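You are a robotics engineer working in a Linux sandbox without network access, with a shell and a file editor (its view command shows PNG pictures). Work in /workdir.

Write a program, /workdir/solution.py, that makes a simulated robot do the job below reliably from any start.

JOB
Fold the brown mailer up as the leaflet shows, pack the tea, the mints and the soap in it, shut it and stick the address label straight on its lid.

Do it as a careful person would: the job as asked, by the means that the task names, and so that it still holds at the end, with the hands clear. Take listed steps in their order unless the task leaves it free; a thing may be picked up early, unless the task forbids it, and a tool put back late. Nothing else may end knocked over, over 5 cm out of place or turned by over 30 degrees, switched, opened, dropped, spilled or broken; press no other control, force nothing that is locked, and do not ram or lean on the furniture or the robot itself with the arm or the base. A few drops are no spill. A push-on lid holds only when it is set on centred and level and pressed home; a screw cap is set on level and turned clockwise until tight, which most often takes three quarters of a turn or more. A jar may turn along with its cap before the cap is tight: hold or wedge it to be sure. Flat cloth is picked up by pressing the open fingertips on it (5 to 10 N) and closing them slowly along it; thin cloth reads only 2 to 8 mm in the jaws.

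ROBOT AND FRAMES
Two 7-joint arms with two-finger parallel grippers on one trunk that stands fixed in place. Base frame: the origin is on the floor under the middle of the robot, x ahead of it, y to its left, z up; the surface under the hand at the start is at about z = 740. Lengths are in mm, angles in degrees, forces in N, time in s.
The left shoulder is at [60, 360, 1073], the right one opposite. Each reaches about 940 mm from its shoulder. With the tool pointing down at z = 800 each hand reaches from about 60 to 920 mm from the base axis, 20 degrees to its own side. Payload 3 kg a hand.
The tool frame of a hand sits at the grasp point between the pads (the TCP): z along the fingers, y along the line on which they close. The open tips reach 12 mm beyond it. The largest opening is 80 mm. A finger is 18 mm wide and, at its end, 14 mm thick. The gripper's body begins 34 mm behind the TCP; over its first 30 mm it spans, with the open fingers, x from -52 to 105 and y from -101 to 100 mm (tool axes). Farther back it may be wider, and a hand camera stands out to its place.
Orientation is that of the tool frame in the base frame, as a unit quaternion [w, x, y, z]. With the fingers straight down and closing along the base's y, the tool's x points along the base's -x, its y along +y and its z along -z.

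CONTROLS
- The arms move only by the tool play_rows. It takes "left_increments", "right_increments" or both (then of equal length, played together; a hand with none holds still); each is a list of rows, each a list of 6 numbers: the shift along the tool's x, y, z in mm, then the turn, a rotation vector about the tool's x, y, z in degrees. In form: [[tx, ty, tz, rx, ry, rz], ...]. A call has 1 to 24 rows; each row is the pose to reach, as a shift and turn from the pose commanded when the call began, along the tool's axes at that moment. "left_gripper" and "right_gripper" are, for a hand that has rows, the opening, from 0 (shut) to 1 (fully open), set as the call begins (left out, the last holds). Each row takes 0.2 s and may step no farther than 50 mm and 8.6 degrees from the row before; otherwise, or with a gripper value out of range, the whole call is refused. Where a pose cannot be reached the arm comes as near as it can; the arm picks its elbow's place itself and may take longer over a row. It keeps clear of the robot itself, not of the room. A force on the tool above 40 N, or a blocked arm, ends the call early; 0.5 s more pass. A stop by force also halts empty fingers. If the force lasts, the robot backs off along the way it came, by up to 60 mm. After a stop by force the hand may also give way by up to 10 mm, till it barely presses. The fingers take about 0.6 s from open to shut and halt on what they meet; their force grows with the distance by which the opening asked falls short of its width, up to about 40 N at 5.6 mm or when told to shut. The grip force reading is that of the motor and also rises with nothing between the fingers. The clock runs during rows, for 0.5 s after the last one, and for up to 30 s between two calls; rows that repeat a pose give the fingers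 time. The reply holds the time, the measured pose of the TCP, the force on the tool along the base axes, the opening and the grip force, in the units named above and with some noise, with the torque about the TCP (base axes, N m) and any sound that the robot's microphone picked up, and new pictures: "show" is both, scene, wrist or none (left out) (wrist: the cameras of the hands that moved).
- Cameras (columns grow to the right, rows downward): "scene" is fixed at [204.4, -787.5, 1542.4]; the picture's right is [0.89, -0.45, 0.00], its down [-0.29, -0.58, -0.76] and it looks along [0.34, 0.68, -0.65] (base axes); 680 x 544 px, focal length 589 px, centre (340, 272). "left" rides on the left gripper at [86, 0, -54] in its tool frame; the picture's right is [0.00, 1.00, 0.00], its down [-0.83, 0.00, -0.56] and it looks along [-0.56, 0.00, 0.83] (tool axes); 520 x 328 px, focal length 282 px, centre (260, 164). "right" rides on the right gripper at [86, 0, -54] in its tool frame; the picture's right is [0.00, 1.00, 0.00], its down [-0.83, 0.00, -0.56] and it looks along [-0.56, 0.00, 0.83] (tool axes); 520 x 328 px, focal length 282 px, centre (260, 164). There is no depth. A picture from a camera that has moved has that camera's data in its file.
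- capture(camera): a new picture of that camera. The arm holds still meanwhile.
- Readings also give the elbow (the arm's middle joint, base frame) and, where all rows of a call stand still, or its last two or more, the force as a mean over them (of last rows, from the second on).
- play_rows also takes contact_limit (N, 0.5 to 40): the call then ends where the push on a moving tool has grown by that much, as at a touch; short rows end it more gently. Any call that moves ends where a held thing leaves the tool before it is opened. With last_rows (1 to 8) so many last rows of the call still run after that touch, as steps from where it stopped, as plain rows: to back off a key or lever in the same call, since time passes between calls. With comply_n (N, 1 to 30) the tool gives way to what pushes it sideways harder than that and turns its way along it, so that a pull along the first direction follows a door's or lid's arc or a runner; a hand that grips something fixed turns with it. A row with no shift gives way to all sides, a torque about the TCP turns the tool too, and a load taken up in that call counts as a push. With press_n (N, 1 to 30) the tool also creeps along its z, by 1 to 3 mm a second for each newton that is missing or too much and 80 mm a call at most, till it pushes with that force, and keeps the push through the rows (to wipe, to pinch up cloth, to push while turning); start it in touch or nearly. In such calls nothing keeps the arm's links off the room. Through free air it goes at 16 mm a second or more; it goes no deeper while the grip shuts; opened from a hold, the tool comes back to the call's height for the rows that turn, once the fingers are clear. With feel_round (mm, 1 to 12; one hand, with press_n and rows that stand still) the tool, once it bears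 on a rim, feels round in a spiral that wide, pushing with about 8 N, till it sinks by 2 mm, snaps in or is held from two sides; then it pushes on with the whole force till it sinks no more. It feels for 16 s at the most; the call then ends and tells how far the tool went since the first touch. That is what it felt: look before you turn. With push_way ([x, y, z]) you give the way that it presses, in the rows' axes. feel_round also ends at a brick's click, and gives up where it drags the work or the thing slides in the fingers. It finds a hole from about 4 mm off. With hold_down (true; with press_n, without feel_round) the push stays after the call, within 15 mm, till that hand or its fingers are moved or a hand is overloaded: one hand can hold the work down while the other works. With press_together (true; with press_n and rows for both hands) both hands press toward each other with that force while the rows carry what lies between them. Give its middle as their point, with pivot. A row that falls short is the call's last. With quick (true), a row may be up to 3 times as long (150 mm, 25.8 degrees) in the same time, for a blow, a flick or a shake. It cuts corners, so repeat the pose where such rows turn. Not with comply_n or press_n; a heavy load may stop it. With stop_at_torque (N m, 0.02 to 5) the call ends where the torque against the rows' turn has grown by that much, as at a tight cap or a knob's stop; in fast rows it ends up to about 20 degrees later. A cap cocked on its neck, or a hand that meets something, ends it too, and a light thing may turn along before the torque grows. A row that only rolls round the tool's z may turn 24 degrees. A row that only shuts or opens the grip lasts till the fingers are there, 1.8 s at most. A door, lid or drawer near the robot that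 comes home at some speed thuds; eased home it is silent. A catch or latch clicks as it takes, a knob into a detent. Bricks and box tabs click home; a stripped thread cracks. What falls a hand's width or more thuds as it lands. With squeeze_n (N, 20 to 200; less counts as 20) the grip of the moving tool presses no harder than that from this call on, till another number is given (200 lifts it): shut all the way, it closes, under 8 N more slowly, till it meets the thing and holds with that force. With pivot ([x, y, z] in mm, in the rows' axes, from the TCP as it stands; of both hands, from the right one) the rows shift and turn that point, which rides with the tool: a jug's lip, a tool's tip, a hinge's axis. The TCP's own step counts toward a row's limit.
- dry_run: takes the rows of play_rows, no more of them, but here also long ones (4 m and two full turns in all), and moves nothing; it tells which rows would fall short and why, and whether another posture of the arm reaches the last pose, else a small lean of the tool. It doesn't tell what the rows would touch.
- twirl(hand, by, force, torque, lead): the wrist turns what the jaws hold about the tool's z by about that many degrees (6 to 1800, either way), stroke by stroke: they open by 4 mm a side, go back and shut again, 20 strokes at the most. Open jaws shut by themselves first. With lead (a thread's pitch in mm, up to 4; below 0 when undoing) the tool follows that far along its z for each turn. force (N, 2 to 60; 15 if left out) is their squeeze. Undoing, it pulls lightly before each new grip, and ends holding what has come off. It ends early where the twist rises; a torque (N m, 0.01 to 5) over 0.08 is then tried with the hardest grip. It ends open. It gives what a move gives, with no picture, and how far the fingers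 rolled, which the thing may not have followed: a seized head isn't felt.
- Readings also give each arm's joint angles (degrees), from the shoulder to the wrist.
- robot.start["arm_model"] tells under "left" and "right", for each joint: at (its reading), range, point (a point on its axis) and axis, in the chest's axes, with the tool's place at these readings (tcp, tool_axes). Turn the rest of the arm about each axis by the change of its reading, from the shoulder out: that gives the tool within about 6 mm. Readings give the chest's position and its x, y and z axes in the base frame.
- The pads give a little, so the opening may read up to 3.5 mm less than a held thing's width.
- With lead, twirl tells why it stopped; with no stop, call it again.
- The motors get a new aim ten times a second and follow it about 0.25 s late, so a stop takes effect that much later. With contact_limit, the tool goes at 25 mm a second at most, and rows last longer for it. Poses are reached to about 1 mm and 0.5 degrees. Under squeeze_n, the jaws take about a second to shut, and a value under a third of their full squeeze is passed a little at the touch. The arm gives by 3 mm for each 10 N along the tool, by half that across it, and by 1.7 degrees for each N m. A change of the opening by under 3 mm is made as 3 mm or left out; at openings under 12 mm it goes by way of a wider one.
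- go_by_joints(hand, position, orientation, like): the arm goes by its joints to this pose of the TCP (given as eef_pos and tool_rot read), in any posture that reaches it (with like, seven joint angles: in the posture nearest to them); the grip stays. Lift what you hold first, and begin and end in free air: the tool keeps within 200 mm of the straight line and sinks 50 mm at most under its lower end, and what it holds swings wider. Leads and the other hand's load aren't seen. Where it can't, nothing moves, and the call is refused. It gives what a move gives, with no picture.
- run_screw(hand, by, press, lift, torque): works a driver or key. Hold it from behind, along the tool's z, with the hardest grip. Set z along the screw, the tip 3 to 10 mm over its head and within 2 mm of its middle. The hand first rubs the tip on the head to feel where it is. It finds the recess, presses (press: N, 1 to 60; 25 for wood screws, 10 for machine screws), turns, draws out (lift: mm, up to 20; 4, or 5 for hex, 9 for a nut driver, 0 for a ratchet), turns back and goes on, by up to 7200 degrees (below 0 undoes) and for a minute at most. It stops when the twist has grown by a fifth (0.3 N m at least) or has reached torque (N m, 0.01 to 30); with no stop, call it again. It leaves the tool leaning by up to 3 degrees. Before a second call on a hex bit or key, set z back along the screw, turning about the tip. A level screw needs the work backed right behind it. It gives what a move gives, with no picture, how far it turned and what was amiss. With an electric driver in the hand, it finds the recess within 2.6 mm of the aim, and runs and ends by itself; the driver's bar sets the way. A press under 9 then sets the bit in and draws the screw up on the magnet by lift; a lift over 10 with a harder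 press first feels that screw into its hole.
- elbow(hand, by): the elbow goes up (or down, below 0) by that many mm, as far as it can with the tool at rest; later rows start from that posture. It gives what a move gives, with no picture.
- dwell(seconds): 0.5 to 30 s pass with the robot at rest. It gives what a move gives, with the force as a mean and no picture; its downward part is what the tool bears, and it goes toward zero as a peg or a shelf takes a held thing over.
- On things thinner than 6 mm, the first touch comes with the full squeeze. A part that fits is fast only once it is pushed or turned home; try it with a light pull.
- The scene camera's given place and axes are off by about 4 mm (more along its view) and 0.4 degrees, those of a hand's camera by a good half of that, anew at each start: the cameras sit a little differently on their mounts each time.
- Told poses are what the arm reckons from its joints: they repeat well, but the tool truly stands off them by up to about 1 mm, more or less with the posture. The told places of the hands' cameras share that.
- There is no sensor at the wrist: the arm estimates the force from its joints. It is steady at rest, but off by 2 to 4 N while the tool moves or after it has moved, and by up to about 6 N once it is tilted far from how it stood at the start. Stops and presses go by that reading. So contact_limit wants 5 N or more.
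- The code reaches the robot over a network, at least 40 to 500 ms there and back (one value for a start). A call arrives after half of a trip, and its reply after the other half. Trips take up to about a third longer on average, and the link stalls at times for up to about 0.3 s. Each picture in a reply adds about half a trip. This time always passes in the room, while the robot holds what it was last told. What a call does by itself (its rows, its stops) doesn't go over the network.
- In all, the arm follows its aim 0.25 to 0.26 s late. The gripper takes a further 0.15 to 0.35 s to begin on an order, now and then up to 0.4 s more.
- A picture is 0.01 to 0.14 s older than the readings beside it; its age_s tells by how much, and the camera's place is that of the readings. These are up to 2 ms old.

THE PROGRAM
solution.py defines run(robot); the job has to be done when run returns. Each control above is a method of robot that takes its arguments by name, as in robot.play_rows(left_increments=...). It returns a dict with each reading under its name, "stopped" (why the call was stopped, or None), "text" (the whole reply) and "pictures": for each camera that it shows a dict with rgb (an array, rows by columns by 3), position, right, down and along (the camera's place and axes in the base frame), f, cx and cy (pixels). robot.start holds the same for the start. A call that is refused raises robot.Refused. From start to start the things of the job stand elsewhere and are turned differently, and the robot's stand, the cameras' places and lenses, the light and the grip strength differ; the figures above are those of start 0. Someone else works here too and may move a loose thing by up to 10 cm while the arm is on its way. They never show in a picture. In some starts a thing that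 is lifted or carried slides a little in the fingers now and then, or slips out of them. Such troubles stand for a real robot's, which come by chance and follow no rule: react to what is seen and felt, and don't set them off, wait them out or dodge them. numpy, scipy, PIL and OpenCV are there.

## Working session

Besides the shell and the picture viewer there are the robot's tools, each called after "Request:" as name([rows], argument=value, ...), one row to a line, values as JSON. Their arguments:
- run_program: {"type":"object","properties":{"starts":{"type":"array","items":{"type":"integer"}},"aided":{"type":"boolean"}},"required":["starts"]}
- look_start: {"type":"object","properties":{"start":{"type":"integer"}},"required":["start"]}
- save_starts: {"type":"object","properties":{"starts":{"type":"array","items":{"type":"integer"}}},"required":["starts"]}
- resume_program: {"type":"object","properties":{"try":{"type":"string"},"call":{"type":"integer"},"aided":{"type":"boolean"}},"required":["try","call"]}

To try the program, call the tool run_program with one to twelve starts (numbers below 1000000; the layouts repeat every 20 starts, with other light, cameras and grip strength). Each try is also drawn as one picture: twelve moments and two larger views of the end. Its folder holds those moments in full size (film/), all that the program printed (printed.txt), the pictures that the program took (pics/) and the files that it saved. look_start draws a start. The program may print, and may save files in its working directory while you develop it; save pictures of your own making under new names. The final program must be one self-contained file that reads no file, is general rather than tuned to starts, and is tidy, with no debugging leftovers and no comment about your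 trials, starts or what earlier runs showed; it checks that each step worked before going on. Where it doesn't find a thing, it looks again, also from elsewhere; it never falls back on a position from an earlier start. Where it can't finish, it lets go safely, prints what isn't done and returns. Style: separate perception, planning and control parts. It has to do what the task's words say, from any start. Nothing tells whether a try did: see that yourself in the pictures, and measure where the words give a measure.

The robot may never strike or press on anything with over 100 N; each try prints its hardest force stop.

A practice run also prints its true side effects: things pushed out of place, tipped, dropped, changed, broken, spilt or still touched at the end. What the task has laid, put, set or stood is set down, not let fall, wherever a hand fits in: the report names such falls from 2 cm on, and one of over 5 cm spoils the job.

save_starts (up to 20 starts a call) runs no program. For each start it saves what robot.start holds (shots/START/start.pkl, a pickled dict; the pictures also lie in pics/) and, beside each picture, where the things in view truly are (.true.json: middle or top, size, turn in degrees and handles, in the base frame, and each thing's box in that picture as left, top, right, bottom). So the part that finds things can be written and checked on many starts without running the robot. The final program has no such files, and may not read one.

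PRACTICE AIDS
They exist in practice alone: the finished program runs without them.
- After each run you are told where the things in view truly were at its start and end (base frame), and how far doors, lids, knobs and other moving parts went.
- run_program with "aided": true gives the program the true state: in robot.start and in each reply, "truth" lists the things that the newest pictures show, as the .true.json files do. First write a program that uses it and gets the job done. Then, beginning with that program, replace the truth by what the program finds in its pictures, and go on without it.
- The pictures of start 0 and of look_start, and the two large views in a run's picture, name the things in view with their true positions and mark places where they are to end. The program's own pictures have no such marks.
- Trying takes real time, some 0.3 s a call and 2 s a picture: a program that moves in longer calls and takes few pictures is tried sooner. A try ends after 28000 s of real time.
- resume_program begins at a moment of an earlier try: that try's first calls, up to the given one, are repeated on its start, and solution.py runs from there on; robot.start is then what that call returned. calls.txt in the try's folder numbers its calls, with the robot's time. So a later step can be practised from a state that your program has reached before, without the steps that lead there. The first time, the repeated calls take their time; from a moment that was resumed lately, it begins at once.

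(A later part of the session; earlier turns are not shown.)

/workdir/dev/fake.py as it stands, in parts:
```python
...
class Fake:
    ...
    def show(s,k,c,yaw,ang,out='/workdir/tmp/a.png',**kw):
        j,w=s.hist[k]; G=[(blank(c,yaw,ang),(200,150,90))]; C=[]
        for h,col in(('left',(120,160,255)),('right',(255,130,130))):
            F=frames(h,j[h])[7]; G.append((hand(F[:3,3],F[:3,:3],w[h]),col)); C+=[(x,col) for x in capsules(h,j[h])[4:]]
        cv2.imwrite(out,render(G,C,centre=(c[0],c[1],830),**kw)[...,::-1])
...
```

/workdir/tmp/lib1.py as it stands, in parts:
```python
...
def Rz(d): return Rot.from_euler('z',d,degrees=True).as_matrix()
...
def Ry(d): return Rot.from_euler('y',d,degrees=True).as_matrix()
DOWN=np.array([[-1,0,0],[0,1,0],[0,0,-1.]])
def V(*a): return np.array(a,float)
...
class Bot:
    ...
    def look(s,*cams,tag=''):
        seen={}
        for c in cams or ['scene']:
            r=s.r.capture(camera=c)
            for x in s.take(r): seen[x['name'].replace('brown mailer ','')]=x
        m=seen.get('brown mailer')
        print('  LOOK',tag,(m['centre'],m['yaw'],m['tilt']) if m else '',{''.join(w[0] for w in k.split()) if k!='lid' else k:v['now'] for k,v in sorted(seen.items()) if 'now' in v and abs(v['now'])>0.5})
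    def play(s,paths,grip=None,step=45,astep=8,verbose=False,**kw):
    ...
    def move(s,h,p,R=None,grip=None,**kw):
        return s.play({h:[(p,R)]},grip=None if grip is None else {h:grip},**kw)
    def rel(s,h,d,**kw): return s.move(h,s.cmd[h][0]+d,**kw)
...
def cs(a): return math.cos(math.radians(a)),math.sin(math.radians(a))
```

```bash
cd /workdir
cat tmp/lib1.py > solution.py; cat >> solution.py <<'E'
def low(R,pts): return max((R@np.array(p,float))[2]*-1 for p in pts)
def run(robot):
    b=Bot(robot)
    # start 13: mailer (463,-119) yaw -90 ; front crease x=401.5, edge 336.3
    RL=Ry(25)@DOWN; y=-119-88
    b.play({'left':[([440,-119+45,900],RL)],'right':[([320,y-80,900],DOWN)]},grip={'left':80,'right':0})
    b.move('left',[420,-119+45,775]); b.move('left',[420,-119+45,760])
    b.move('left',[420,-119+45,750],step=1,verbose=True)
    hx=401.5
    for kind,lean,pre in [('s',0,2.5),('s',10,2.5),('s',20,2.5),('s',20,4),('s',10,4),('s',20,1.5),('s',-4,3),('o',0,3),('o',8,3)]:
        if kind=='s': R=Ry(lean)@DOWN; corner=V(-8.6,0,11.9)
        else: R=Ry(lean)@Rz(90)@DOWN; corner=V(0,-14.2,12.2)
        def at(a,pre):
            c,s=cs(a); return V(hx-(65.2-pre)*c-3*math.tan(math.radians(max(lean,0))),y,740+(65.2-pre)*s)-R@corner
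        b.move('right',at(0,-8)+V(0,0,25),R); b.move('right',at(0,-6)+V(0,0,4),R)
        b.move('right',at(0,-3)-V(0,0,0.7),step=1,verbose=True)
        b.move('right',at(0,pre)-V(0,0,0.7),step=1.5,verbose=True)
        b.play({'right':[(at(x,pre),R) for x in np.linspace(0,14,8)]},step=20,verbose=True)
        b.look(tag=f'{kind} {lean} {pre}')
        m=b.T['brown mailer']['centre']
        b.play({'right':[(at(14,-8),R),(at(14,8),R),(at(0,8)+V(0,0,7),R)]},step=20)
        b.move('right',at(0,8)+V(0,0,2),step=1)
        b.rel('right',V(0,0,20))
E
python3 dev/fake.py 13
```

```text
calls 85[call 1] gap (78.2, 'l5c', 'l5c') low (160.8, 'shank', 'left') short 0.0 {'left': [26.0, 28.0, 20.0, 106.0, 9.0, 65.0, 40.0], 'right': [-34.0, -57.0, 69.0, 173.0, 65.0, 60.0, -27.0]}
[call 5] gap (18.0, 'cam', 'body') low (41.9, 'shank', 'right') short 0.0 {'right': [-55.0, -45.0, 111.0, 162.0, 92.0, 42.0, -29.0]}
[call 6] gap (14.5, 'l5c', 'l5c') low (20.9, 'shank', 'right') short 0.0 {'right': [-60.0, -48.0, 117.0, 159.0, 97.0, 42.0, -32.0]}
[call 7] gap (11.3, 'l5c', 'l5c') low (16.2, 'shank', 'right') short 0.0 {'right': [-61.0, -49.0, 118.0, 159.0, 98.0, 42.0, -33.0]}
[call 8] gap (5.7, 'l5c', 'l5c') low (16.2, 'shank', 'right') short 0.0 {'right': [-62.0, -49.0, 118.0, 158.0, 98.0, 42.0, -33.0]}
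[call 9] gap (4.8, 'l5c', 'l5c') low (16.9, 'shank', 'right') short 0.0 {'right': [-60.0, -47.0, 114.0, 159.0, 94.0, 42.0, -31.0]}
[call 11] gap (0.1, 'l5c', 'l5c') low (23.9, 'shank', 'right') short 0.0 {'right': [-62.0, -49.0, 116.0, 158.0, 95.0, 42.0, -32.0]}
[call 12] gap (0.1, 'l5c', 'l5c') low (18.9, 'shank', 'right') short 0.0 {'right': [-63.0, -49.0, 118.0, 157.0, 96.0, 43.0, -33.0]}
[call 13] gap (2.2, 'l5c', 'l5c') low (38.9, 'shank', 'right') short 0.0 {'right': [-59.0, -47.0, 113.0, 159.0, 92.0, 42.0, -30.0]}
[call 14] gap (-10.1, 'l5c', 'l5c') low (40.2, 'shank', 'right') short 0.0 {'right': [-62.0, -44.0, 109.0, 158.0, 79.0, 50.0, -25.0]}
[call 15] gap (-15.3, 'l5c', 'l5c') low (20.6, 'shank', 'right') short 0.0 {'right': [-67.0, -46.0, 115.0, 156.0, 83.0, 49.0, -28.0]}
[call 16] gap (-18.1, 'l5c', 'l5c') low (15.9, 'shank', 'right') short 0.0 {'right': [-68.0, -47.0, 117.0, 156.0, 84.0, 49.0, -29.0]}
[call 17] gap (-23.5, 'l5c', 'l5c') low (15.9, 'shank', 'right') short 0.0 {'right': [-69.0, -48.0, 117.0, 155.0, 84.0, 50.0, -29.0]}
[call 18] gap (-24.9, 'l5c', 'l5c') low (16.6, 'shank', 'right') short 0.0 {'right': [-66.0, -46.0, 113.0, 156.0, 80.0, 50.0, -27.0]}
[call 20] gap (-29.1, 'l5c', 'l5c') low (23.6, 'shank', 'right') short 0.0 {'right': [-69.0, -47.0, 115.0, 155.0, 82.0, 50.0, -28.0]}
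[call 21] gap (-29.1, 'l5c', 'l5c') low (18.6, 'shank', 'right') short 0.0 {'right': [-69.0, -48.0, 116.0, 154.0, 83.0, 50.0, -29.0]}
[call 22] gap (-27.2, 'l5c', 'l5c') low (38.6, 'shank', 'right') short 0.0 {'right': [-66.0, -45.0, 111.0, 156.0, 79.0, 50.0, -26.0]}
[call 23] gap (-42.6, 'l5c', 'l5c') low (39.7, 'shank', 'right') short 0.0 {'right': [-70.0, -44.0, 110.0, 154.0, 69.0, 60.0, -23.0]}
[call 24] gap (-45.6, 'l5c', 'l5c') low (19.8, 'shank', 'right') short 0.0 {'right': [-74.0, -46.0, 115.0, 152.0, 73.0, 58.0, -25.0]}
[call 25] gap (-47.2, 'l5c', 'l5c') low (15.1, 'shank', 'right') short 0.0 {'right': [-75.0, -47.0, 117.0, 151.0, 73.0, 58.0, -26.0]}
[call 26] gap (-51.8, 'l5c', 'l5c') low (15.1, 'shank', 'right') short 0.0 {'right': [-76.0, -48.0, 117.0, 150.0, 73.0, 59.0, -26.0]}
[call 27] gap (-55.7, 'l5c', 'l5c') low (15.8, 'shank', 'right') short 0.0 {'right': [-74.0, -46.0, 113.0, 151.0, 70.0, 60.0, -24.0]}
[call 29] gap (-58.2, 'l5c', 'l5c') low (22.8, 'shank', 'right') short 0.0 {'right': [-76.0, -47.0, 115.0, 150.0, 71.0, 59.0, -25.0]}
[call 30] gap (-57.6, 'l5c', 'l5c') low (17.8, 'shank', 'right') short 0.0 {'right': [-77.0, -48.0, 116.0, 150.0, 72.0, 59.0, -26.0]}
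[call 31] gap (-58.0, 'l5c', 'l5c') low (37.8, 'shank', 'right') short 0.0 {'right': [-73.0, -45.0, 111.0, 151.0, 69.0, 60.0, -24.0]}
[call 32] gap (-42.3, 'l5c', 'l5c') low (40.8, 'shank', 'right') short 0.0 {'right': [-70.0, -44.0, 110.0, 154.0, 69.0, 59.0, -23.0]}
[call 33] gap (-45.4, 'l5c', 'l5c') low (19.8, 'shank', 'right') short 0.0 {'right': [-74.0, -46.0, 116.0, 152.0, 72.0, 58.0, -25.0]}
[call 34] gap (-47.1, 'l5c', 'l5c') low (15.1, 'shank', 'right') short 0.0 {'right': [-76.0, -47.0, 117.0, 151.0, 73.0, 58.0, -26.0]}
[call 35] gap (-52.9, 'l5c', 'l5c') low (15.1, 'shank', 'right') short 0.0 {'right': [-77.0, -47.0, 117.0, 150.0, 73.0, 59.0, -26.0]}
[call 36] gap (-56.7, 'l5c', 'l5c') low (15.8, 'shank', 'right') short 0.0 {'right': [-74.0, -46.0, 113.0, 151.0, 70.0, 59.0, -24.0]}
[call 38] gap (-58.0, 'l5c', 'l5c') low (22.8, 'shank', 'right') short 0.0 {'right': [-76.0, -47.0, 115.0, 150.0, 71.0, 59.0, -25.0]}
[call 39] gap (-57.4, 'l5c', 'l5c') low (17.8, 'shank', 'right') short 0.0 {'right': [-77.0, -47.0, 116.0, 150.0, 72.0, 59.0, -25.0]}
[call 40] gap (-57.7, 'l5c', 'l5c') low (37.8, 'shank', 'right') short 0.0 {'right': [-74.0, -45.0, 112.0, 151.0, 68.0, 60.0, -24.0]}
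[call 41] gap (-9.3, 'l5c', 'l5c') low (39.7, 'shank', 'right') short 0.0 {'right': [-63.0, -42.0, 110.0, 159.0, 78.0, 48.0, -25.0]}
[call 42] gap (-14.8, 'l5c', 'l5c') low (20.6, 'shank', 'right') short 0.0 {'right': [-68.0, -45.0, 116.0, 157.0, 83.0, 48.0, -28.0]}
[call 43] gap (-17.8, 'l5c', 'l5c') low (15.9, 'shank', 'right') short 0.0 {'right': [-69.0, -45.0, 117.0, 156.0, 83.0, 48.0, -28.0]}
[call 44] gap (-24.5, 'l5c', 'l5c') low (15.9, 'shank', 'right') short 0.0 {'right': [-70.0, -46.0, 117.0, 155.0, 83.0, 48.0, -29.0]}
[call 45] gap (-25.8, 'l5c', 'l5c') low (16.6, 'shank', 'right') short 0.0 {'right': [-68.0, -44.0, 113.0, 156.0, 79.0, 49.0, -27.0]}
[call 47] gap (-28.6, 'l5c', 'l5c') low (23.6, 'shank', 'right') short 0.0 {'right': [-70.0, -45.0, 115.0, 155.0, 81.0, 49.0, -28.0]}
[call 48] gap (-28.6, 'l5c', 'l5c') low (18.6, 'shank', 'right') short 0.0 {'right': [-71.0, -46.0, 117.0, 154.0, 82.0, 49.0, -28.0]}
[call 49] gap (-26.5, 'l5c', 'l5c') low (38.6, 'shank', 'right') short 0.0 {'right': [-67.0, -43.0, 112.0, 156.0, 77.0, 49.0, -26.0]}
[call 50] gap (-41.5, 'l5c', 'l5c') low (39.7, 'shank', 'right') short 0.0 {'right': [-70.0, -43.0, 111.0, 154.0, 68.0, 58.0, -23.0]}
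[call 51] gap (-44.8, 'l5c', 'l5c') low (19.8, 'shank', 'right') short 0.0 {'right': [-75.0, -45.0, 116.0, 152.0, 72.0, 57.0, -25.0]}
[call 52] gap (-46.6, 'l5c', 'l5c') low (15.1, 'shank', 'right') short 0.0 {'right': [-76.0, -46.0, 117.0, 151.0, 72.0, 57.0, -25.0]}
[call 53] gap (-50.4, 'l5c', 'l5c') low (15.1, 'shank', 'right') short 0.0 {'right': [-77.0, -46.0, 117.0, 151.0, 72.0, 57.0, -25.0]}
[call 54] gap (-53.8, 'l5c', 'l5c') low (15.8, 'shank', 'right') short 0.0 {'right': [-74.0, -44.0, 114.0, 151.0, 69.0, 58.0, -24.0]}
[call 56] gap (-57.4, 'l5c', 'l5c') low (22.8, 'shank', 'right') short 0.0 {'right': [-77.0, -46.0, 116.0, 150.0, 70.0, 58.0, -25.0]}
[call 57] gap (-56.8, 'l5c', 'l5c') low (17.8, 'shank', 'right') short 0.0 {'right': [-78.0, -46.0, 117.0, 150.0, 71.0, 58.0, -25.0]}
[call 58] gap (-56.9, 'l5c', 'l5c') low (37.8, 'shank', 'right') short 0.0 {'right': [-74.0, -44.0, 112.0, 151.0, 68.0, 59.0, -23.0]}
[call 59] gap (18.4, 'cam', 'body') low (39.2, 'shank', 'right') short 0.0 {'right': [-56.0, -41.0, 115.0, 162.0, 97.0, 33.0, -32.0]}
[call 60] gap (18.7, 'cam', 'body') low (19.6, 'shank', 'right') short 0.0 {'right': [-61.0, -45.0, 121.0, 160.0, 102.0, 34.0, -35.0]}
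[call 61] gap (18.5, 'cam', 'body') low (14.9, 'shank', 'right') short 0.0 {'right': [-62.0, -46.0, 122.0, 159.0, 103.0, 35.0, -36.0]}
[call 62] gap (14.3, 'l5c', 'l5c') low (14.9, 'shank', 'right') short 0.0 {'right': [-63.0, -46.0, 121.0, 158.0, 103.0, 35.0, -36.0]}
[call 63] gap (13.7, 'l5c', 'l5c') low (15.6, 'shank', 'right') short 0.0 {'right': [-61.0, -44.0, 118.0, 160.0, 98.0, 35.0, -34.0]}
[call 65] gap (9.4, 'l5c', 'l5c') low (22.6, 'shank', 'right') short 0.0 {'right': [-63.0, -45.0, 120.0, 159.0, 100.0, 35.0, -35.0]}
[call 66] gap (9.2, 'l5c', 'l5c') low (17.6, 'shank', 'right') short 0.0 {'right': [-64.0, -46.0, 121.0, 158.0, 101.0, 36.0, -36.0]}
[call 67] gap (11.8, 'l5c', 'l5c') low (37.6, 'shank', 'right') short 0.0 {'right': [-60.0, -43.0, 116.0, 160.0, 96.0, 34.0, -33.0]}
[call 68] gap (12.1, 'body', 'body') low (37.9, 'shank', 'right') short 0.0 {'right': [-55.0, -43.0, 112.0, 162.0, 92.0, 39.0, -119.0]}
[call 69] gap (9.6, 'body', 'body') low (21.2, 'shank', 'right') short 0.0 {'right': [-60.0, -46.0, 118.0, 160.0, 97.0, 40.0, -122.0]}
[call 70] gap (9.0, 'body', 'body') low (16.5, 'shank', 'right') short 0.0 {'right': [-61.0, -47.0, 119.0, 159.0, 98.0, 40.0, -123.0]}
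[call 71] gap (8.3, 'body', 'body') low (16.5, 'shank', 'right') short 0.0 {'right': [-62.0, -48.0, 119.0, 159.0, 97.0, 41.0, -123.0]}
[call 72] gap (9.0, 'body', 'body') low (17.2, 'shank', 'right') short 0.0 {'right': [-60.0, -45.0, 115.0, 160.0, 93.0, 40.0, -121.0]}
[call 74] gap (5.7, 'l5c', 'l5c') low (24.2, 'shank', 'right') short 0.0 {'right': [-62.0, -47.0, 117.0, 159.0, 95.0, 41.0, -122.0]}
[call 75] gap (5.4, 'l5c', 'l5c') low (19.2, 'shank', 'right') short 0.0 {'right': [-63.0, -47.0, 118.0, 158.0, 96.0, 41.0, -123.0]}
[call 76] gap (8.2, 'l5c', 'l5c') low (39.2, 'shank', 'right') short 0.0 {'right': [-59.0, -44.0, 113.0, 160.0, 91.0, 40.0, -120.0]}
[call 77] gap (3.1, 'l5c', 'l5c') low (42.0, 'shank', 'right') short 0.0 {'right': [-60.0, -42.0, 110.0, 160.0, 81.0, 46.0, -115.0]}
[call 78] gap (-3.2, 'l5c', 'l5c') low (21.0, 'shank', 'right') short 0.0 {'right': [-65.0, -44.0, 116.0, 158.0, 85.0, 45.0, -118.0]}
[call 79] gap (-6.4, 'l5c', 'l5c') low (16.3, 'shank', 'right') short 0.0 {'right': [-67.0, -45.0, 117.0, 157.0, 86.0, 46.0, -119.0]}
[call 80] gap (-12.4, 'l5c', 'l5c') low (16.3, 'shank', 'right') short 0.0 {'right': [-68.0, -45.0, 117.0, 156.0, 86.0, 46.0, -119.0]}
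[call 81] gap (-12.9, 'l5c', 'l5c') low (17.0, 'shank', 'right') short 0.0 {'right': [-65.0, -44.0, 113.0, 158.0, 82.0, 46.0, -117.0]}
[call 83] gap (-17.1, 'l5c', 'l5c') low (24.0, 'shank', 'right') short 0.0 {'right': [-67.0, -45.0, 115.0, 156.0, 83.0, 46.0, -118.0]}
[call 84] gap (-17.3, 'l5c', 'l5c') low (19.0, 'shank', 'right') short 0.0 {'right': [-68.0, -45.0, 117.0, 156.0, 84.0, 46.0, -119.0]}
[call 85] gap (-14.4, 'l5c', 'l5c') low (39.0, 'shank', 'right') short 0.0 {'right': [-64.0, -43.0, 111.0, 158.0, 80.0, 46.0, -116.0]}
```

```bash
cd /workdir; ls; echo ------; cat tmp/lib1.py
```

```text
dev
pics
runs
shots
solution.py
start0
tmp
------
import numpy as np, math
from scipy.spatial.transform import Rotation as Rot
def q2R(q): return Rot.from_quat([q[1],q[2],q[3],q[0]]).as_matrix()
def unit(v): v=np.asarray(v,float); return v/np.linalg.norm(v)
def Rz(d): return Rot.from_euler('z',d,degrees=True).as_matrix()
def Rx(d): return Rot.from_euler('x',d,degrees=True).as_matrix()
def Ry(d): return Rot.from_euler('y',d,degrees=True).as_matrix()
DOWN=np.array([[-1,0,0],[0,1,0],[0,0,-1.]])
def V(*a): return np.array(a,float)
def interp(a,poses,step=45,astep=8):
    out=[]; p0,R0=a
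    for p,R in poses:
        p=np.asarray(p,float); R=R0 if R is None else R
        rv=Rot.from_matrix(R0.T@R).as_rotvec()
        n=max(1,math.ceil(np.linalg.norm(p-p0)/step),math.ceil(np.degrees(np.linalg.norm(rv))/astep))
        out+=[(p0+(p-p0)*i/n,R0@Rot.from_rotvec(rv*i/n).as_matrix()) for i in range(1,n+1)]
        p0,R0=p,R
    return out
class Bot:
    def __init__(s,robot):
        s.r=robot; s.last=robot.start; s.cmd={}; s.T={}
        for h in('left','right'): s.sync(h)
        s.take(robot.start)
    def meas(s,h): return (np.array(s.last[h+'_eef_pos'],float),q2R(s.last[h+'_tool_rot']))
    def sync(s,h): s.cmd[h]=s.meas(h)
    def take(s,r):
        t=r.get('truth') or []
        t=t['things'] if isinstance(t,dict) else t
        for x in t: s.T[x['name'].replace('brown mailer ','')]=x
        return t
    def look(s,*cams,tag=''):
        seen={}
        for c in cams or ['scene']:
            r=s.r.capture(camera=c)
            for x in s.take(r): seen[x['name'].replace('brown mailer ','')]=x
        m=seen.get('brown mailer')
        print('  LOOK',tag,(m['centre'],m['yaw'],m['tilt']) if m else '',{''.join(w[0] for w in k.split()) if k!='lid' else k:v['now'] for k,v in sorted(seen.items()) if 'now' in v and abs(v['now'])>0.5})
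    def play(s,paths,grip=None,step=45,astep=8,verbose=False,**kw):
        P={h:interp(s.cmd[h],p,step,astep) for h,p in paths.items()}
        n=max(len(p) for p in P.values())
        for h in P: P[h]+=[P[h][-1]]*(n-len(P[h]))
        for i in range(0,n,24):
            a={}
            for h in P:
                p0,R0=s.cmd[h]
                a[h+'_increments']=[[float(v) for v in list(R0.T@(p-p0))+list(Rot.from_matrix(R0.T@R).as_rotvec(degrees=True))] for p,R in P[h][i:i+24]]
                if grip and h in grip and i==0: a[h+'_gripper']=grip[h]/80
            s.last=s.r.play_rows(**a,**kw)
            for h in P: s.cmd[h]=P[h][i:i+24][-1]
            extra=[l for l in s.last['text'].split('\n') if not l.startswith(('time','left_','right_','chest','left joints','right joints','stops so far'))]
            if extra: print('   TXT',extra)
            if 'out of reach' in s.last['text'] or (s.last['stopped'] and 'contact_limit' not in kw):
                for h in P: s.rep(h)
                raise RuntimeError('short')
            if s.last['stopped']:
                for h in P: s.sync(h)
                break
        if verbose:
            for h in P: s.rep(h)
        return s.last
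    def rep(s,h,tag=''):
        p,R=s.meas(h); c,Rc=s.cmd[h]
        print(f"  {tag} t={s.last['time']} {h} p={p} err={np.round(p-c,1)} rerr={np.round(Rot.from_matrix(R@Rc.T).as_rotvec(degrees=True),1)} F={s.last[h+'_wrist_force']} w={s.last[h+'_grip_width']} g={s.last[h+'_grip_force']}")
    def move(s,h,p,R=None,grip=None,**kw):
        return s.play({h:[(p,R)]},grip=None if grip is None else {h:grip},**kw)
    def rel(s,h,d,**kw): return s.move(h,s.cmd[h][0]+d,**kw)
    def grip(s,h,w,n=3,**kw): return s.play({h:[s.cmd[h]]*n},grip={h:w},**kw)
def about(pose,c,Rm):
    p,R=pose; return (c+Rm@(p-c),Rm@R)
def cs(a): return math.cos(math.radians(a)),math.sin(math.radians(a))
```

```bash
cd /workdir; cat dev/kin.py; echo ------; cat dev/geo.py; echo ------; cat dev/fake.py
```

```text
import numpy as np, math
from scipy.spatial.transform import Rotation as Rot
DH=[(0,333,0),(0,0,-90),(0,316,90),(82.5,0,90),(-82.5,384,-90),(0,0,90),(88,0,90)]
SIGN={'right':np.array([1,1,1,-1,1,-1,1.]),'left':np.array([-1,1,-1,-1,-1,-1,-1.])}
OFF={'right':np.array([0,0,0,0,0,180,45.]),'left':np.array([0,0,0,0,0,180,-45.])}
BASE={'right':np.array([60,-360,740.]),'left':np.array([60,360,740.])}
LO=np.array([-164,-99,-164,6,-164,-33,-209.]); HI=np.array([164,99,164,174,164,179,119.])
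def _rz(d):
    c,s=math.cos(math.radians(d)),math.sin(math.radians(d)); return np.array([[c,-s,0],[s,c,0],[0,0,1.]])
MOUNT={'right':_rz(-45+180),'left':_rz(45+180)}
def frames(h,r):
    q=np.radians(SIGN[h]*r+OFF[h]); T=np.eye(4); T[:3,3]=BASE[h]; out=[]
    for (a,d,al),t in zip(DH,q):
        ca,sa=math.cos(math.radians(al)),math.sin(math.radians(al)); c,s=math.cos(t),math.sin(t)
        T=T@np.array([[c,-s,0,a],[s*ca,c*ca,-sa,-sa*d],[s*sa,c*sa,ca,ca*d],[0,0,0,1]]); out.append(T)
    E=np.eye(4); E[:3,:3]=MOUNT[h]; E[2,3]=207
    out.append(T@E); return np.array(out)
def jac(h,F):
    z=F[:7,:3,2]*SIGN[h][:,None]; p=F[:7,:3,3]
    return np.vstack([np.cross(z,F[7,:3,3]-p).T/1000,z.T])
def ik(h,r,p,R,it=30,W=None,null=None):
    r=np.array(r,float); W=np.ones(7) if W is None else W
    for i in range(it):
        F=frames(h,r); e=np.r_[(p-F[7,:3,3])/1000,Rot.from_matrix(R@F[7,:3,:3].T).as_rotvec()]
        if np.linalg.norm(e)<1e-5: break
        J=jac(h,F); w=W.copy()
        for k in range(2):
            dq=np.degrees((w[:,None]*J.T)@np.linalg.solve(J@(w[:,None]*J.T)+1e-5*np.eye(6),e))
            hit=((r+dq>HI)|(r+dq<LO))&(w>1e-6)
            if not hit.any(): break
            w[hit]=1e-9
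        r=np.clip(r+dq*min(1,10/max(1e-9,np.abs(dq).max())),LO,HI)
    F=frames(h,r)
    return r,np.linalg.norm(p-F[7,:3,3]),np.degrees(np.linalg.norm(Rot.from_matrix(R@F[7,:3,:3].T).as_rotvec()))
def track(h,r,poses,**k):
    out=[]
    for p,R in poses:
        r,ep,ea=ik(h,r,p,R,**k); out.append((r,ep,ea))
    return out
------
import numpy as np, math, cv2
from scipy.spatial import ConvexHull
from scipy.spatial.transform import Rotation as Rot
from kin import *
def _R(ax,d): return Rot.from_rotvec(np.array(ax,float)*d,degrees=True).as_matrix()
def boxv(x,y,z): return np.array([[a,b,c] for a in x for b in y for c in z],float)
class Convex:
    def __init__(s,name,v,sp=6):
        s.name=name; s.v=np.array(v,float); H=ConvexHull(s.v); s.eq=np.unique(H.equations.round(5),axis=0); s.tri=H.simplices; s.n=H.equations[:,:3]
        pts=[]
        for t in s.tri:
            a,b,c=s.v[t]; n=max(1,int(np.ceil(max(np.linalg.norm(b-a),np.linalg.norm(c-a),np.linalg.norm(c-b))/sp)))
            pts+=[a+(b-a)*i/n+(c-a)*j/n for i in range(n+1) for j in range(n+1-i)]
        pts=np.array(pts); _,i=np.unique((pts/(sp*0.6)).round(),axis=0,return_index=True); s.pts=np.vstack([s.v,pts[i]])
    def sdf(s,P): return (P@s.eq[:,:3].T+s.eq[:,3]).max(1)
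cyl=lambda r,z0,z1,n=12:[[r*math.cos(2*math.pi*i/n),r*math.sin(2*math.pi*i/n),z] for i in range(n) for z in(z0,z1)]
BODY=[Convex('body',np.vstack([boxv((-17,17),(-92,92),(-34,)),boxv((-21,21),(-102,102),(-44,)),boxv((-24,24),(-100,100),(-100,)),boxv((-32,32),(-30,30),(-100,))]),8),
      Convex('lamp',boxv((-52,-20),(-18,18),(-44,-82))),
      Convex('cam',boxv((-12,12),(-13,13),(-12,12))@_R((0,1,0),-34).T+(90,0,-63)),
      Convex('bracket',np.vstack([boxv((25,),(-5,5),(-98,-88)),boxv((82,),(-5,5),(-77,-67))])),
      Convex('link7',cyl(46,-100,-165),12),
      Convex('cable',boxv((-8,8),(-104,104),(-100,-122)),10)]
def _fing(sg): return [Convex('tip',boxv((-8.8,8.8),(0,sg*14.2),(-5,12.2)),2.5),
     Convex('shank',np.vstack([boxv((-8.8,8.8),(sg*8,sg*14.5),(-5,)),boxv((-10.5,10.5),(sg*12,sg*26),(-22,-34))]),4)]
FING={1:_fing(1),-1:_fing(-1)}
def hand(p,R,w):
    out=[(c,np.array(p,float),R) for c in BODY]
    for sg in(1,-1): out+=[(c,p+R@[0,sg*w/2,0],R) for c in FING[sg]]
    return out
def capsules(h,r):
    F=frames('right',r); mir=np.array([1,1 if h=='right' else -1,1]); P=lambda i,*v:(F[i-1]@[*v,1])[:3]*mir
    return [('l1',P(1,0,0,-333),P(1,0,0,-50),62),('l2',P(2,0,0,-60),P(2,0,0,60),62),('l3',P(3,0,0,-220),P(3,0,0,-70),62),('l4',P(4,0,0,-60),P(4,0,0,60),62),
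      ('l5a',P(5,0,0,-310),P(5,0,0,-210),60),('l5b',P(5,0,80,-200),P(5,0,85,-40),30),('l5c',P(5,0,75,0),P(5,0,76,0),52),('l6',P(6,0,0,-70),P(6,0,0,10),52),('l7',P(7,0,0,-45),P(7,0,0,60),46),('l7b',P(7,35,35,82),P(7,45,45,82),26)]
def segd(a,b,c,d):
    t=np.linspace(0,1,12)[:,None]; return ptseg(a+(b-a)*t,c,d).min()
def ptseg(P,c,d):
    u=d-c; t=np.clip((P-c)@u/max(u@u,1e-9),0,1); return np.linalg.norm(P-c-t[:,None]*u,axis=1)
def world(part): c,p,R=part; return c.pts@R.T+p
def gap(A,B):
    best=(1e9,'','')
    for a in A:
        Pa=None
        for b in B:
            ca=a[0].v.mean(0); cb=b[0].v.mean(0)
            lb=np.linalg.norm(a[2]@ca+a[1]-b[2]@cb-b[1])-np.linalg.norm(a[0].v-ca,axis=1).max()-np.linalg.norm(b[0].v-cb,axis=1).max()
            if lb>best[0]: continue
            if Pa is None: Pa=world(a)
            d=min(b[0].sdf((Pa-b[1])@b[2]).min(),a[0].sdf((world(b)-a[1])@a[2]).min())
            if d<best[0]: best=(d,a[0].name,b[0].name)
    return (round(float(best[0]),1),)+best[1:]
def armgap(rl,rr,wl=80,wr=80):
    CL,CR=capsules('left',rl),capsules('right',rr); FL,FR=frames('left',rl)[7],frames('right',rr)[7]
    HL,HR=hand(FL[:3,3],FL[:3,:3],wl),hand(FR[:3,3],FR[:3,:3],wr)
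    o=[gap(HL,HR)]
    o+=[(segd(a[1],a[2],b[1],b[2])-a[3]-b[3],a[0],b[0]) for a in CL[2:] for b in CR[2:]]
    for H,C,f in((HL,CR,1),(HR,CL,-1)):
        for x in H:
            P=world(x)
            o+=[(ptseg(P,c[1],c[2]).min()-c[3],)+(x[0].name,c[0])[::f] for c in C[4:]]
    m=min(o); return (round(float(m[0]),1),)+m[1:]
def lowest(H,skip=('tip',)): return min((round(float((c.v@R.T+p)[:,2].min()-740),1),c.name) for c,p,R in H if c.name not in skip)
# ---- blank
def prism(name,poly): return Convex(name,[[x,y,z] for x,y in poly for z in(-1.5,1.5)],4)
def rectp(x0,x1,y0,y1): return [(x0,y0),(x1,y0),(x1,y1),(x0,y1)]
PAN={'base':(None,None,None,rectp(-103,103,-61.5,61.5)),
 'fw':('base',(0,-61.5),(-1,0),rectp(-101,101,-126.7,-61.5)),'bw':('base',(0,61.5),(1,0),rectp(-101,101,61.5,126.6)),
 'lid':('bw',(0,126.6),(1,0),rectp(-93,93,126.6,246)),'tf':('lid',(0,246.1),(1,0),[(-87.3,246),(87.3,246),(87.3,285),(82,298),(68,304),(-68,304),(-82,298),(-87.3,285)])}
for k,sg in(('r',1),('l',-1)):
    m=lambda P,sy=1:[(sg*x,sy*y) for x,y in P]; ax=(0,-sg)
    ear=[(101,65),(154,65),(157.5,68.5),(157.5,109),(133,123),(101,125)]
    PAN[k+'fe']=('fw',(sg*99.9,0),ax,m(ear,-1)); PAN[k+'be']=('bw',(sg*99.9,0),ax,m(ear))
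    PAN[k+'ow']=('base',(sg*103.2,0),ax,m(rectp(103.2,168.3,-63,63))); PAN[k+'wt']=(k+'ow',(sg*168.3,0),ax,m(rectp(168.3,175,-59.3,59.3)))
    PAN[k+'iw']=(k+'wt',(sg*175,0),ax,m([(175,-59),(238.3,-56.3),(238.3,56.3),(175,59)]))
    PAN[k+'lw']=('lid',(sg*92,0),ax,m([(93,129.5),(100,129.5),(112,135),(125,146),(137,161),(148,179),(148,220),(93,239)]))
PC={k:prism(k,v[3]) for k,v in PAN.items()}
def blank(c,yaw,ang,skip=()):
    T={'base':(np.array([c[0],c[1],741.5]),_R((0,0,1),yaw))}
    for k,(par,piv,ax,_) in PAN.items():
        if par is None: continue
        p,R=T[par]; Q=_R((*ax,0),ang.get(k,0)); v=np.array([*piv,0.]); T[k]=(p+R@(v-Q@v),R@Q)
    return [(PC[k],*T[k]) for k in PAN if k not in skip]
def render(groups,caps=(),views=((200,25),),centre=(450,0,790),scale=1.5,size=(640,480)):
    ims=[]
    for az,el in views:
        d=-np.array([math.cos(math.radians(el))*math.cos(math.radians(az)),math.cos(math.radians(el))*math.sin(math.radians(az)),math.sin(math.radians(el))])
        rt=np.array([-math.sin(math.radians(az)),math.cos(math.radians(az)),0]); dn=np.cross(d,rt); M=np.array([rt,dn,d])
        im=np.full((size[1],size[0],3),235,np.uint8); zb=np.full(size[::-1],1e9)
        def tri(v,col):
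            q=(v-centre)@M.T; u=q[:,:2]*scale+np.array(size)/2
            x0,y0=np.maximum(np.floor(u.min(0)).astype(int),0); x1,y1=np.minimum(np.ceil(u.max(0)).astype(int)+1,size)
            if x0>=x1 or y0>=y1: return
            A=np.column_stack([u,np.ones(3)])
            if abs(np.linalg.det(A))<1e-6: return
            X,Y=np.meshgrid(np.arange(x0,x1),np.arange(y0,y1)); B=np.stack([X,Y,X*0+1],-1)@np.linalg.inv(A)
            z=B@q[:,2]; m=(B.min(-1)>=-1e-6)&(z<zb[y0:y1,x0:x1]); zb[y0:y1,x0:x1][m]=z[m]; im[y0:y1,x0:x1][m]=col
        L=-d+0.5*rt-0.8*dn; L/=np.linalg.norm(L)
        for parts,col in groups:
            for c,p,R in parts:
                for t,n in zip(c.tri,c.n):
                    if (R@n)@d<0: tri(c.v[t]@R.T+p,np.array(col)*(0.6+0.4*((R@n)@L)))
        for (nm,a,b,r),col in caps:
            sp=np.array([[math.cos(e)*math.cos(t),math.cos(e)*math.sin(t),math.sin(e)] for e in np.linspace(-1.3,1.3,5) for t in np.linspace(0,6.28,9)[:-1]])*r
            v=np.vstack([a+sp,b+sp]); H=ConvexHull(v)
            for t,n in zip(H.simplices,H.equations[:,:3]):
                if n@d<0: tri(v[t],np.array(col)*(0.6+0.4*(n@L)))
        e=(np.abs(np.diff(zb,axis=0,prepend=zb[:1]))>6)|(np.abs(np.diff(zb,axis=1,prepend=zb[:,:1]))>6); im[e]=im[e]//3
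        ims.append(im)
    return np.hstack(ims)
------
"""Kinematic stand-in for the robot: checks reach and clearances of a program offline."""
import sys,pickle; sys.path+=['/workdir/dev','/workdir/tmp']
from geo import *
def R2q(R): x,y,z,w=Rot.from_matrix(R).as_quat(); return [w,x,y,z]
class Fake:
    Refused=Exception
    def __init__(s,start=None,joints=None,quiet=False):
        st=pickle.load(open(f'/workdir/shots/{start}/start.pkl','rb'))
        s.j={h:np.array(joints[h] if joints else st[h+'_joint angles']) for h in('left','right')}; s.w={'left':80,'right':80}; s.n=0; s.hist=[]; s.quiet=quiet
        s.start=s.reply()
        from truth import truth
        s.start['truth']=list(truth(start).values())
    def reply(s):
        r={'stopped':None,'text':'','time':0,'pictures':{}}
        for h in s.j:
            F=frames(h,s.j[h])[7]; r.update({h+'_eef_pos':F[:3,3].round(1).tolist(),h+'_tool_rot':R2q(F[:3,:3]),h+'_wrist_force':[0,0,0],h+'_torque':[0,0,0],h+'_grip_width':s.w[h],h+'_grip_force':0,h+'_joint angles':s.j[h].round(1).tolist()})
        return r
    def capture(s,camera): s.n+=1; return {'truth':[],'pictures':{}}
    def dwell(s,seconds): s.n+=1; return s.reply()
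    def play_rows(s,**a):
        s.n+=1; H=[h for h in s.j if h+'_increments' in a]; F0={h:frames(h,s.j[h])[7] for h in H}; worst=(1e9,); low=(1e9,); short=0
        for h in H:
            if h+'_gripper' in a: s.w[h]=a[h+'_gripper']*80
        N=len(a[H[0]+'_increments'])
        for i in range(N):
            for h in H:
                row=np.array(a[h+'_increments'][i]); p=F0[h][:3,3]+F0[h][:3,:3]@row[:3]; R=F0[h][:3,:3]@Rot.from_rotvec(row[3:],degrees=True).as_matrix()
                s.j[h],ep,ea=ik(h,s.j[h],p,R); short=max(short,ep,ea); low=min(low,lowest(hand(p,R,s.w[h]))+(h,))
            if i%3==2 or i==N-1: worst=min(worst,armgap(s.j['left'],s.j['right'],s.w['left'],s.w['right']))
        s.hist.append(({h:s.j[h].copy() for h in s.j},dict(s.w)))
        marg={h:np.minimum(s.j[h]-LO,HI-s.j[h]) for h in H}
        if worst[0]<25 or low[0]<4 or short>0.5 or min(m.min() for m in marg.values())<4:
            print(f'[call {s.n}] gap',worst,'low',low,'short',round(short,1),{h:s.j[h].round().tolist() for h in H},file=sys.stderr)
        return s.reply()
    def show(s,k,c,yaw,ang,out='/workdir/tmp/a.png',**kw):
        j,w=s.hist[k]; G=[(blank(c,yaw,ang),(200,150,90))]; C=[]
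        for h,col in(('left',(120,160,255)),('right',(255,130,130))):
            F=frames(h,j[h])[7]; G.append((hand(F[:3,3],F[:3,:3],w[h]),col)); C+=[(x,col) for x in capsules(h,j[h])[4:]]
        cv2.imwrite(out,render(G,C,centre=(c[0],c[1],830),**kw)[...,::-1])
if __name__=='__main__':
    import importlib.util,io,contextlib
    sp=importlib.util.spec_from_file_location('sol','/workdir/solution.py'); m=importlib.util.module_from_spec(sp); sp.loader.exec_module(m)
    f=Fake(int(sys.argv[1]))
    with contextlib.redirect_stdout(io.StringIO()): m.run(f)
    print('calls',f.n)
    if len(sys.argv)>2: exec(sys.argv[2])
```

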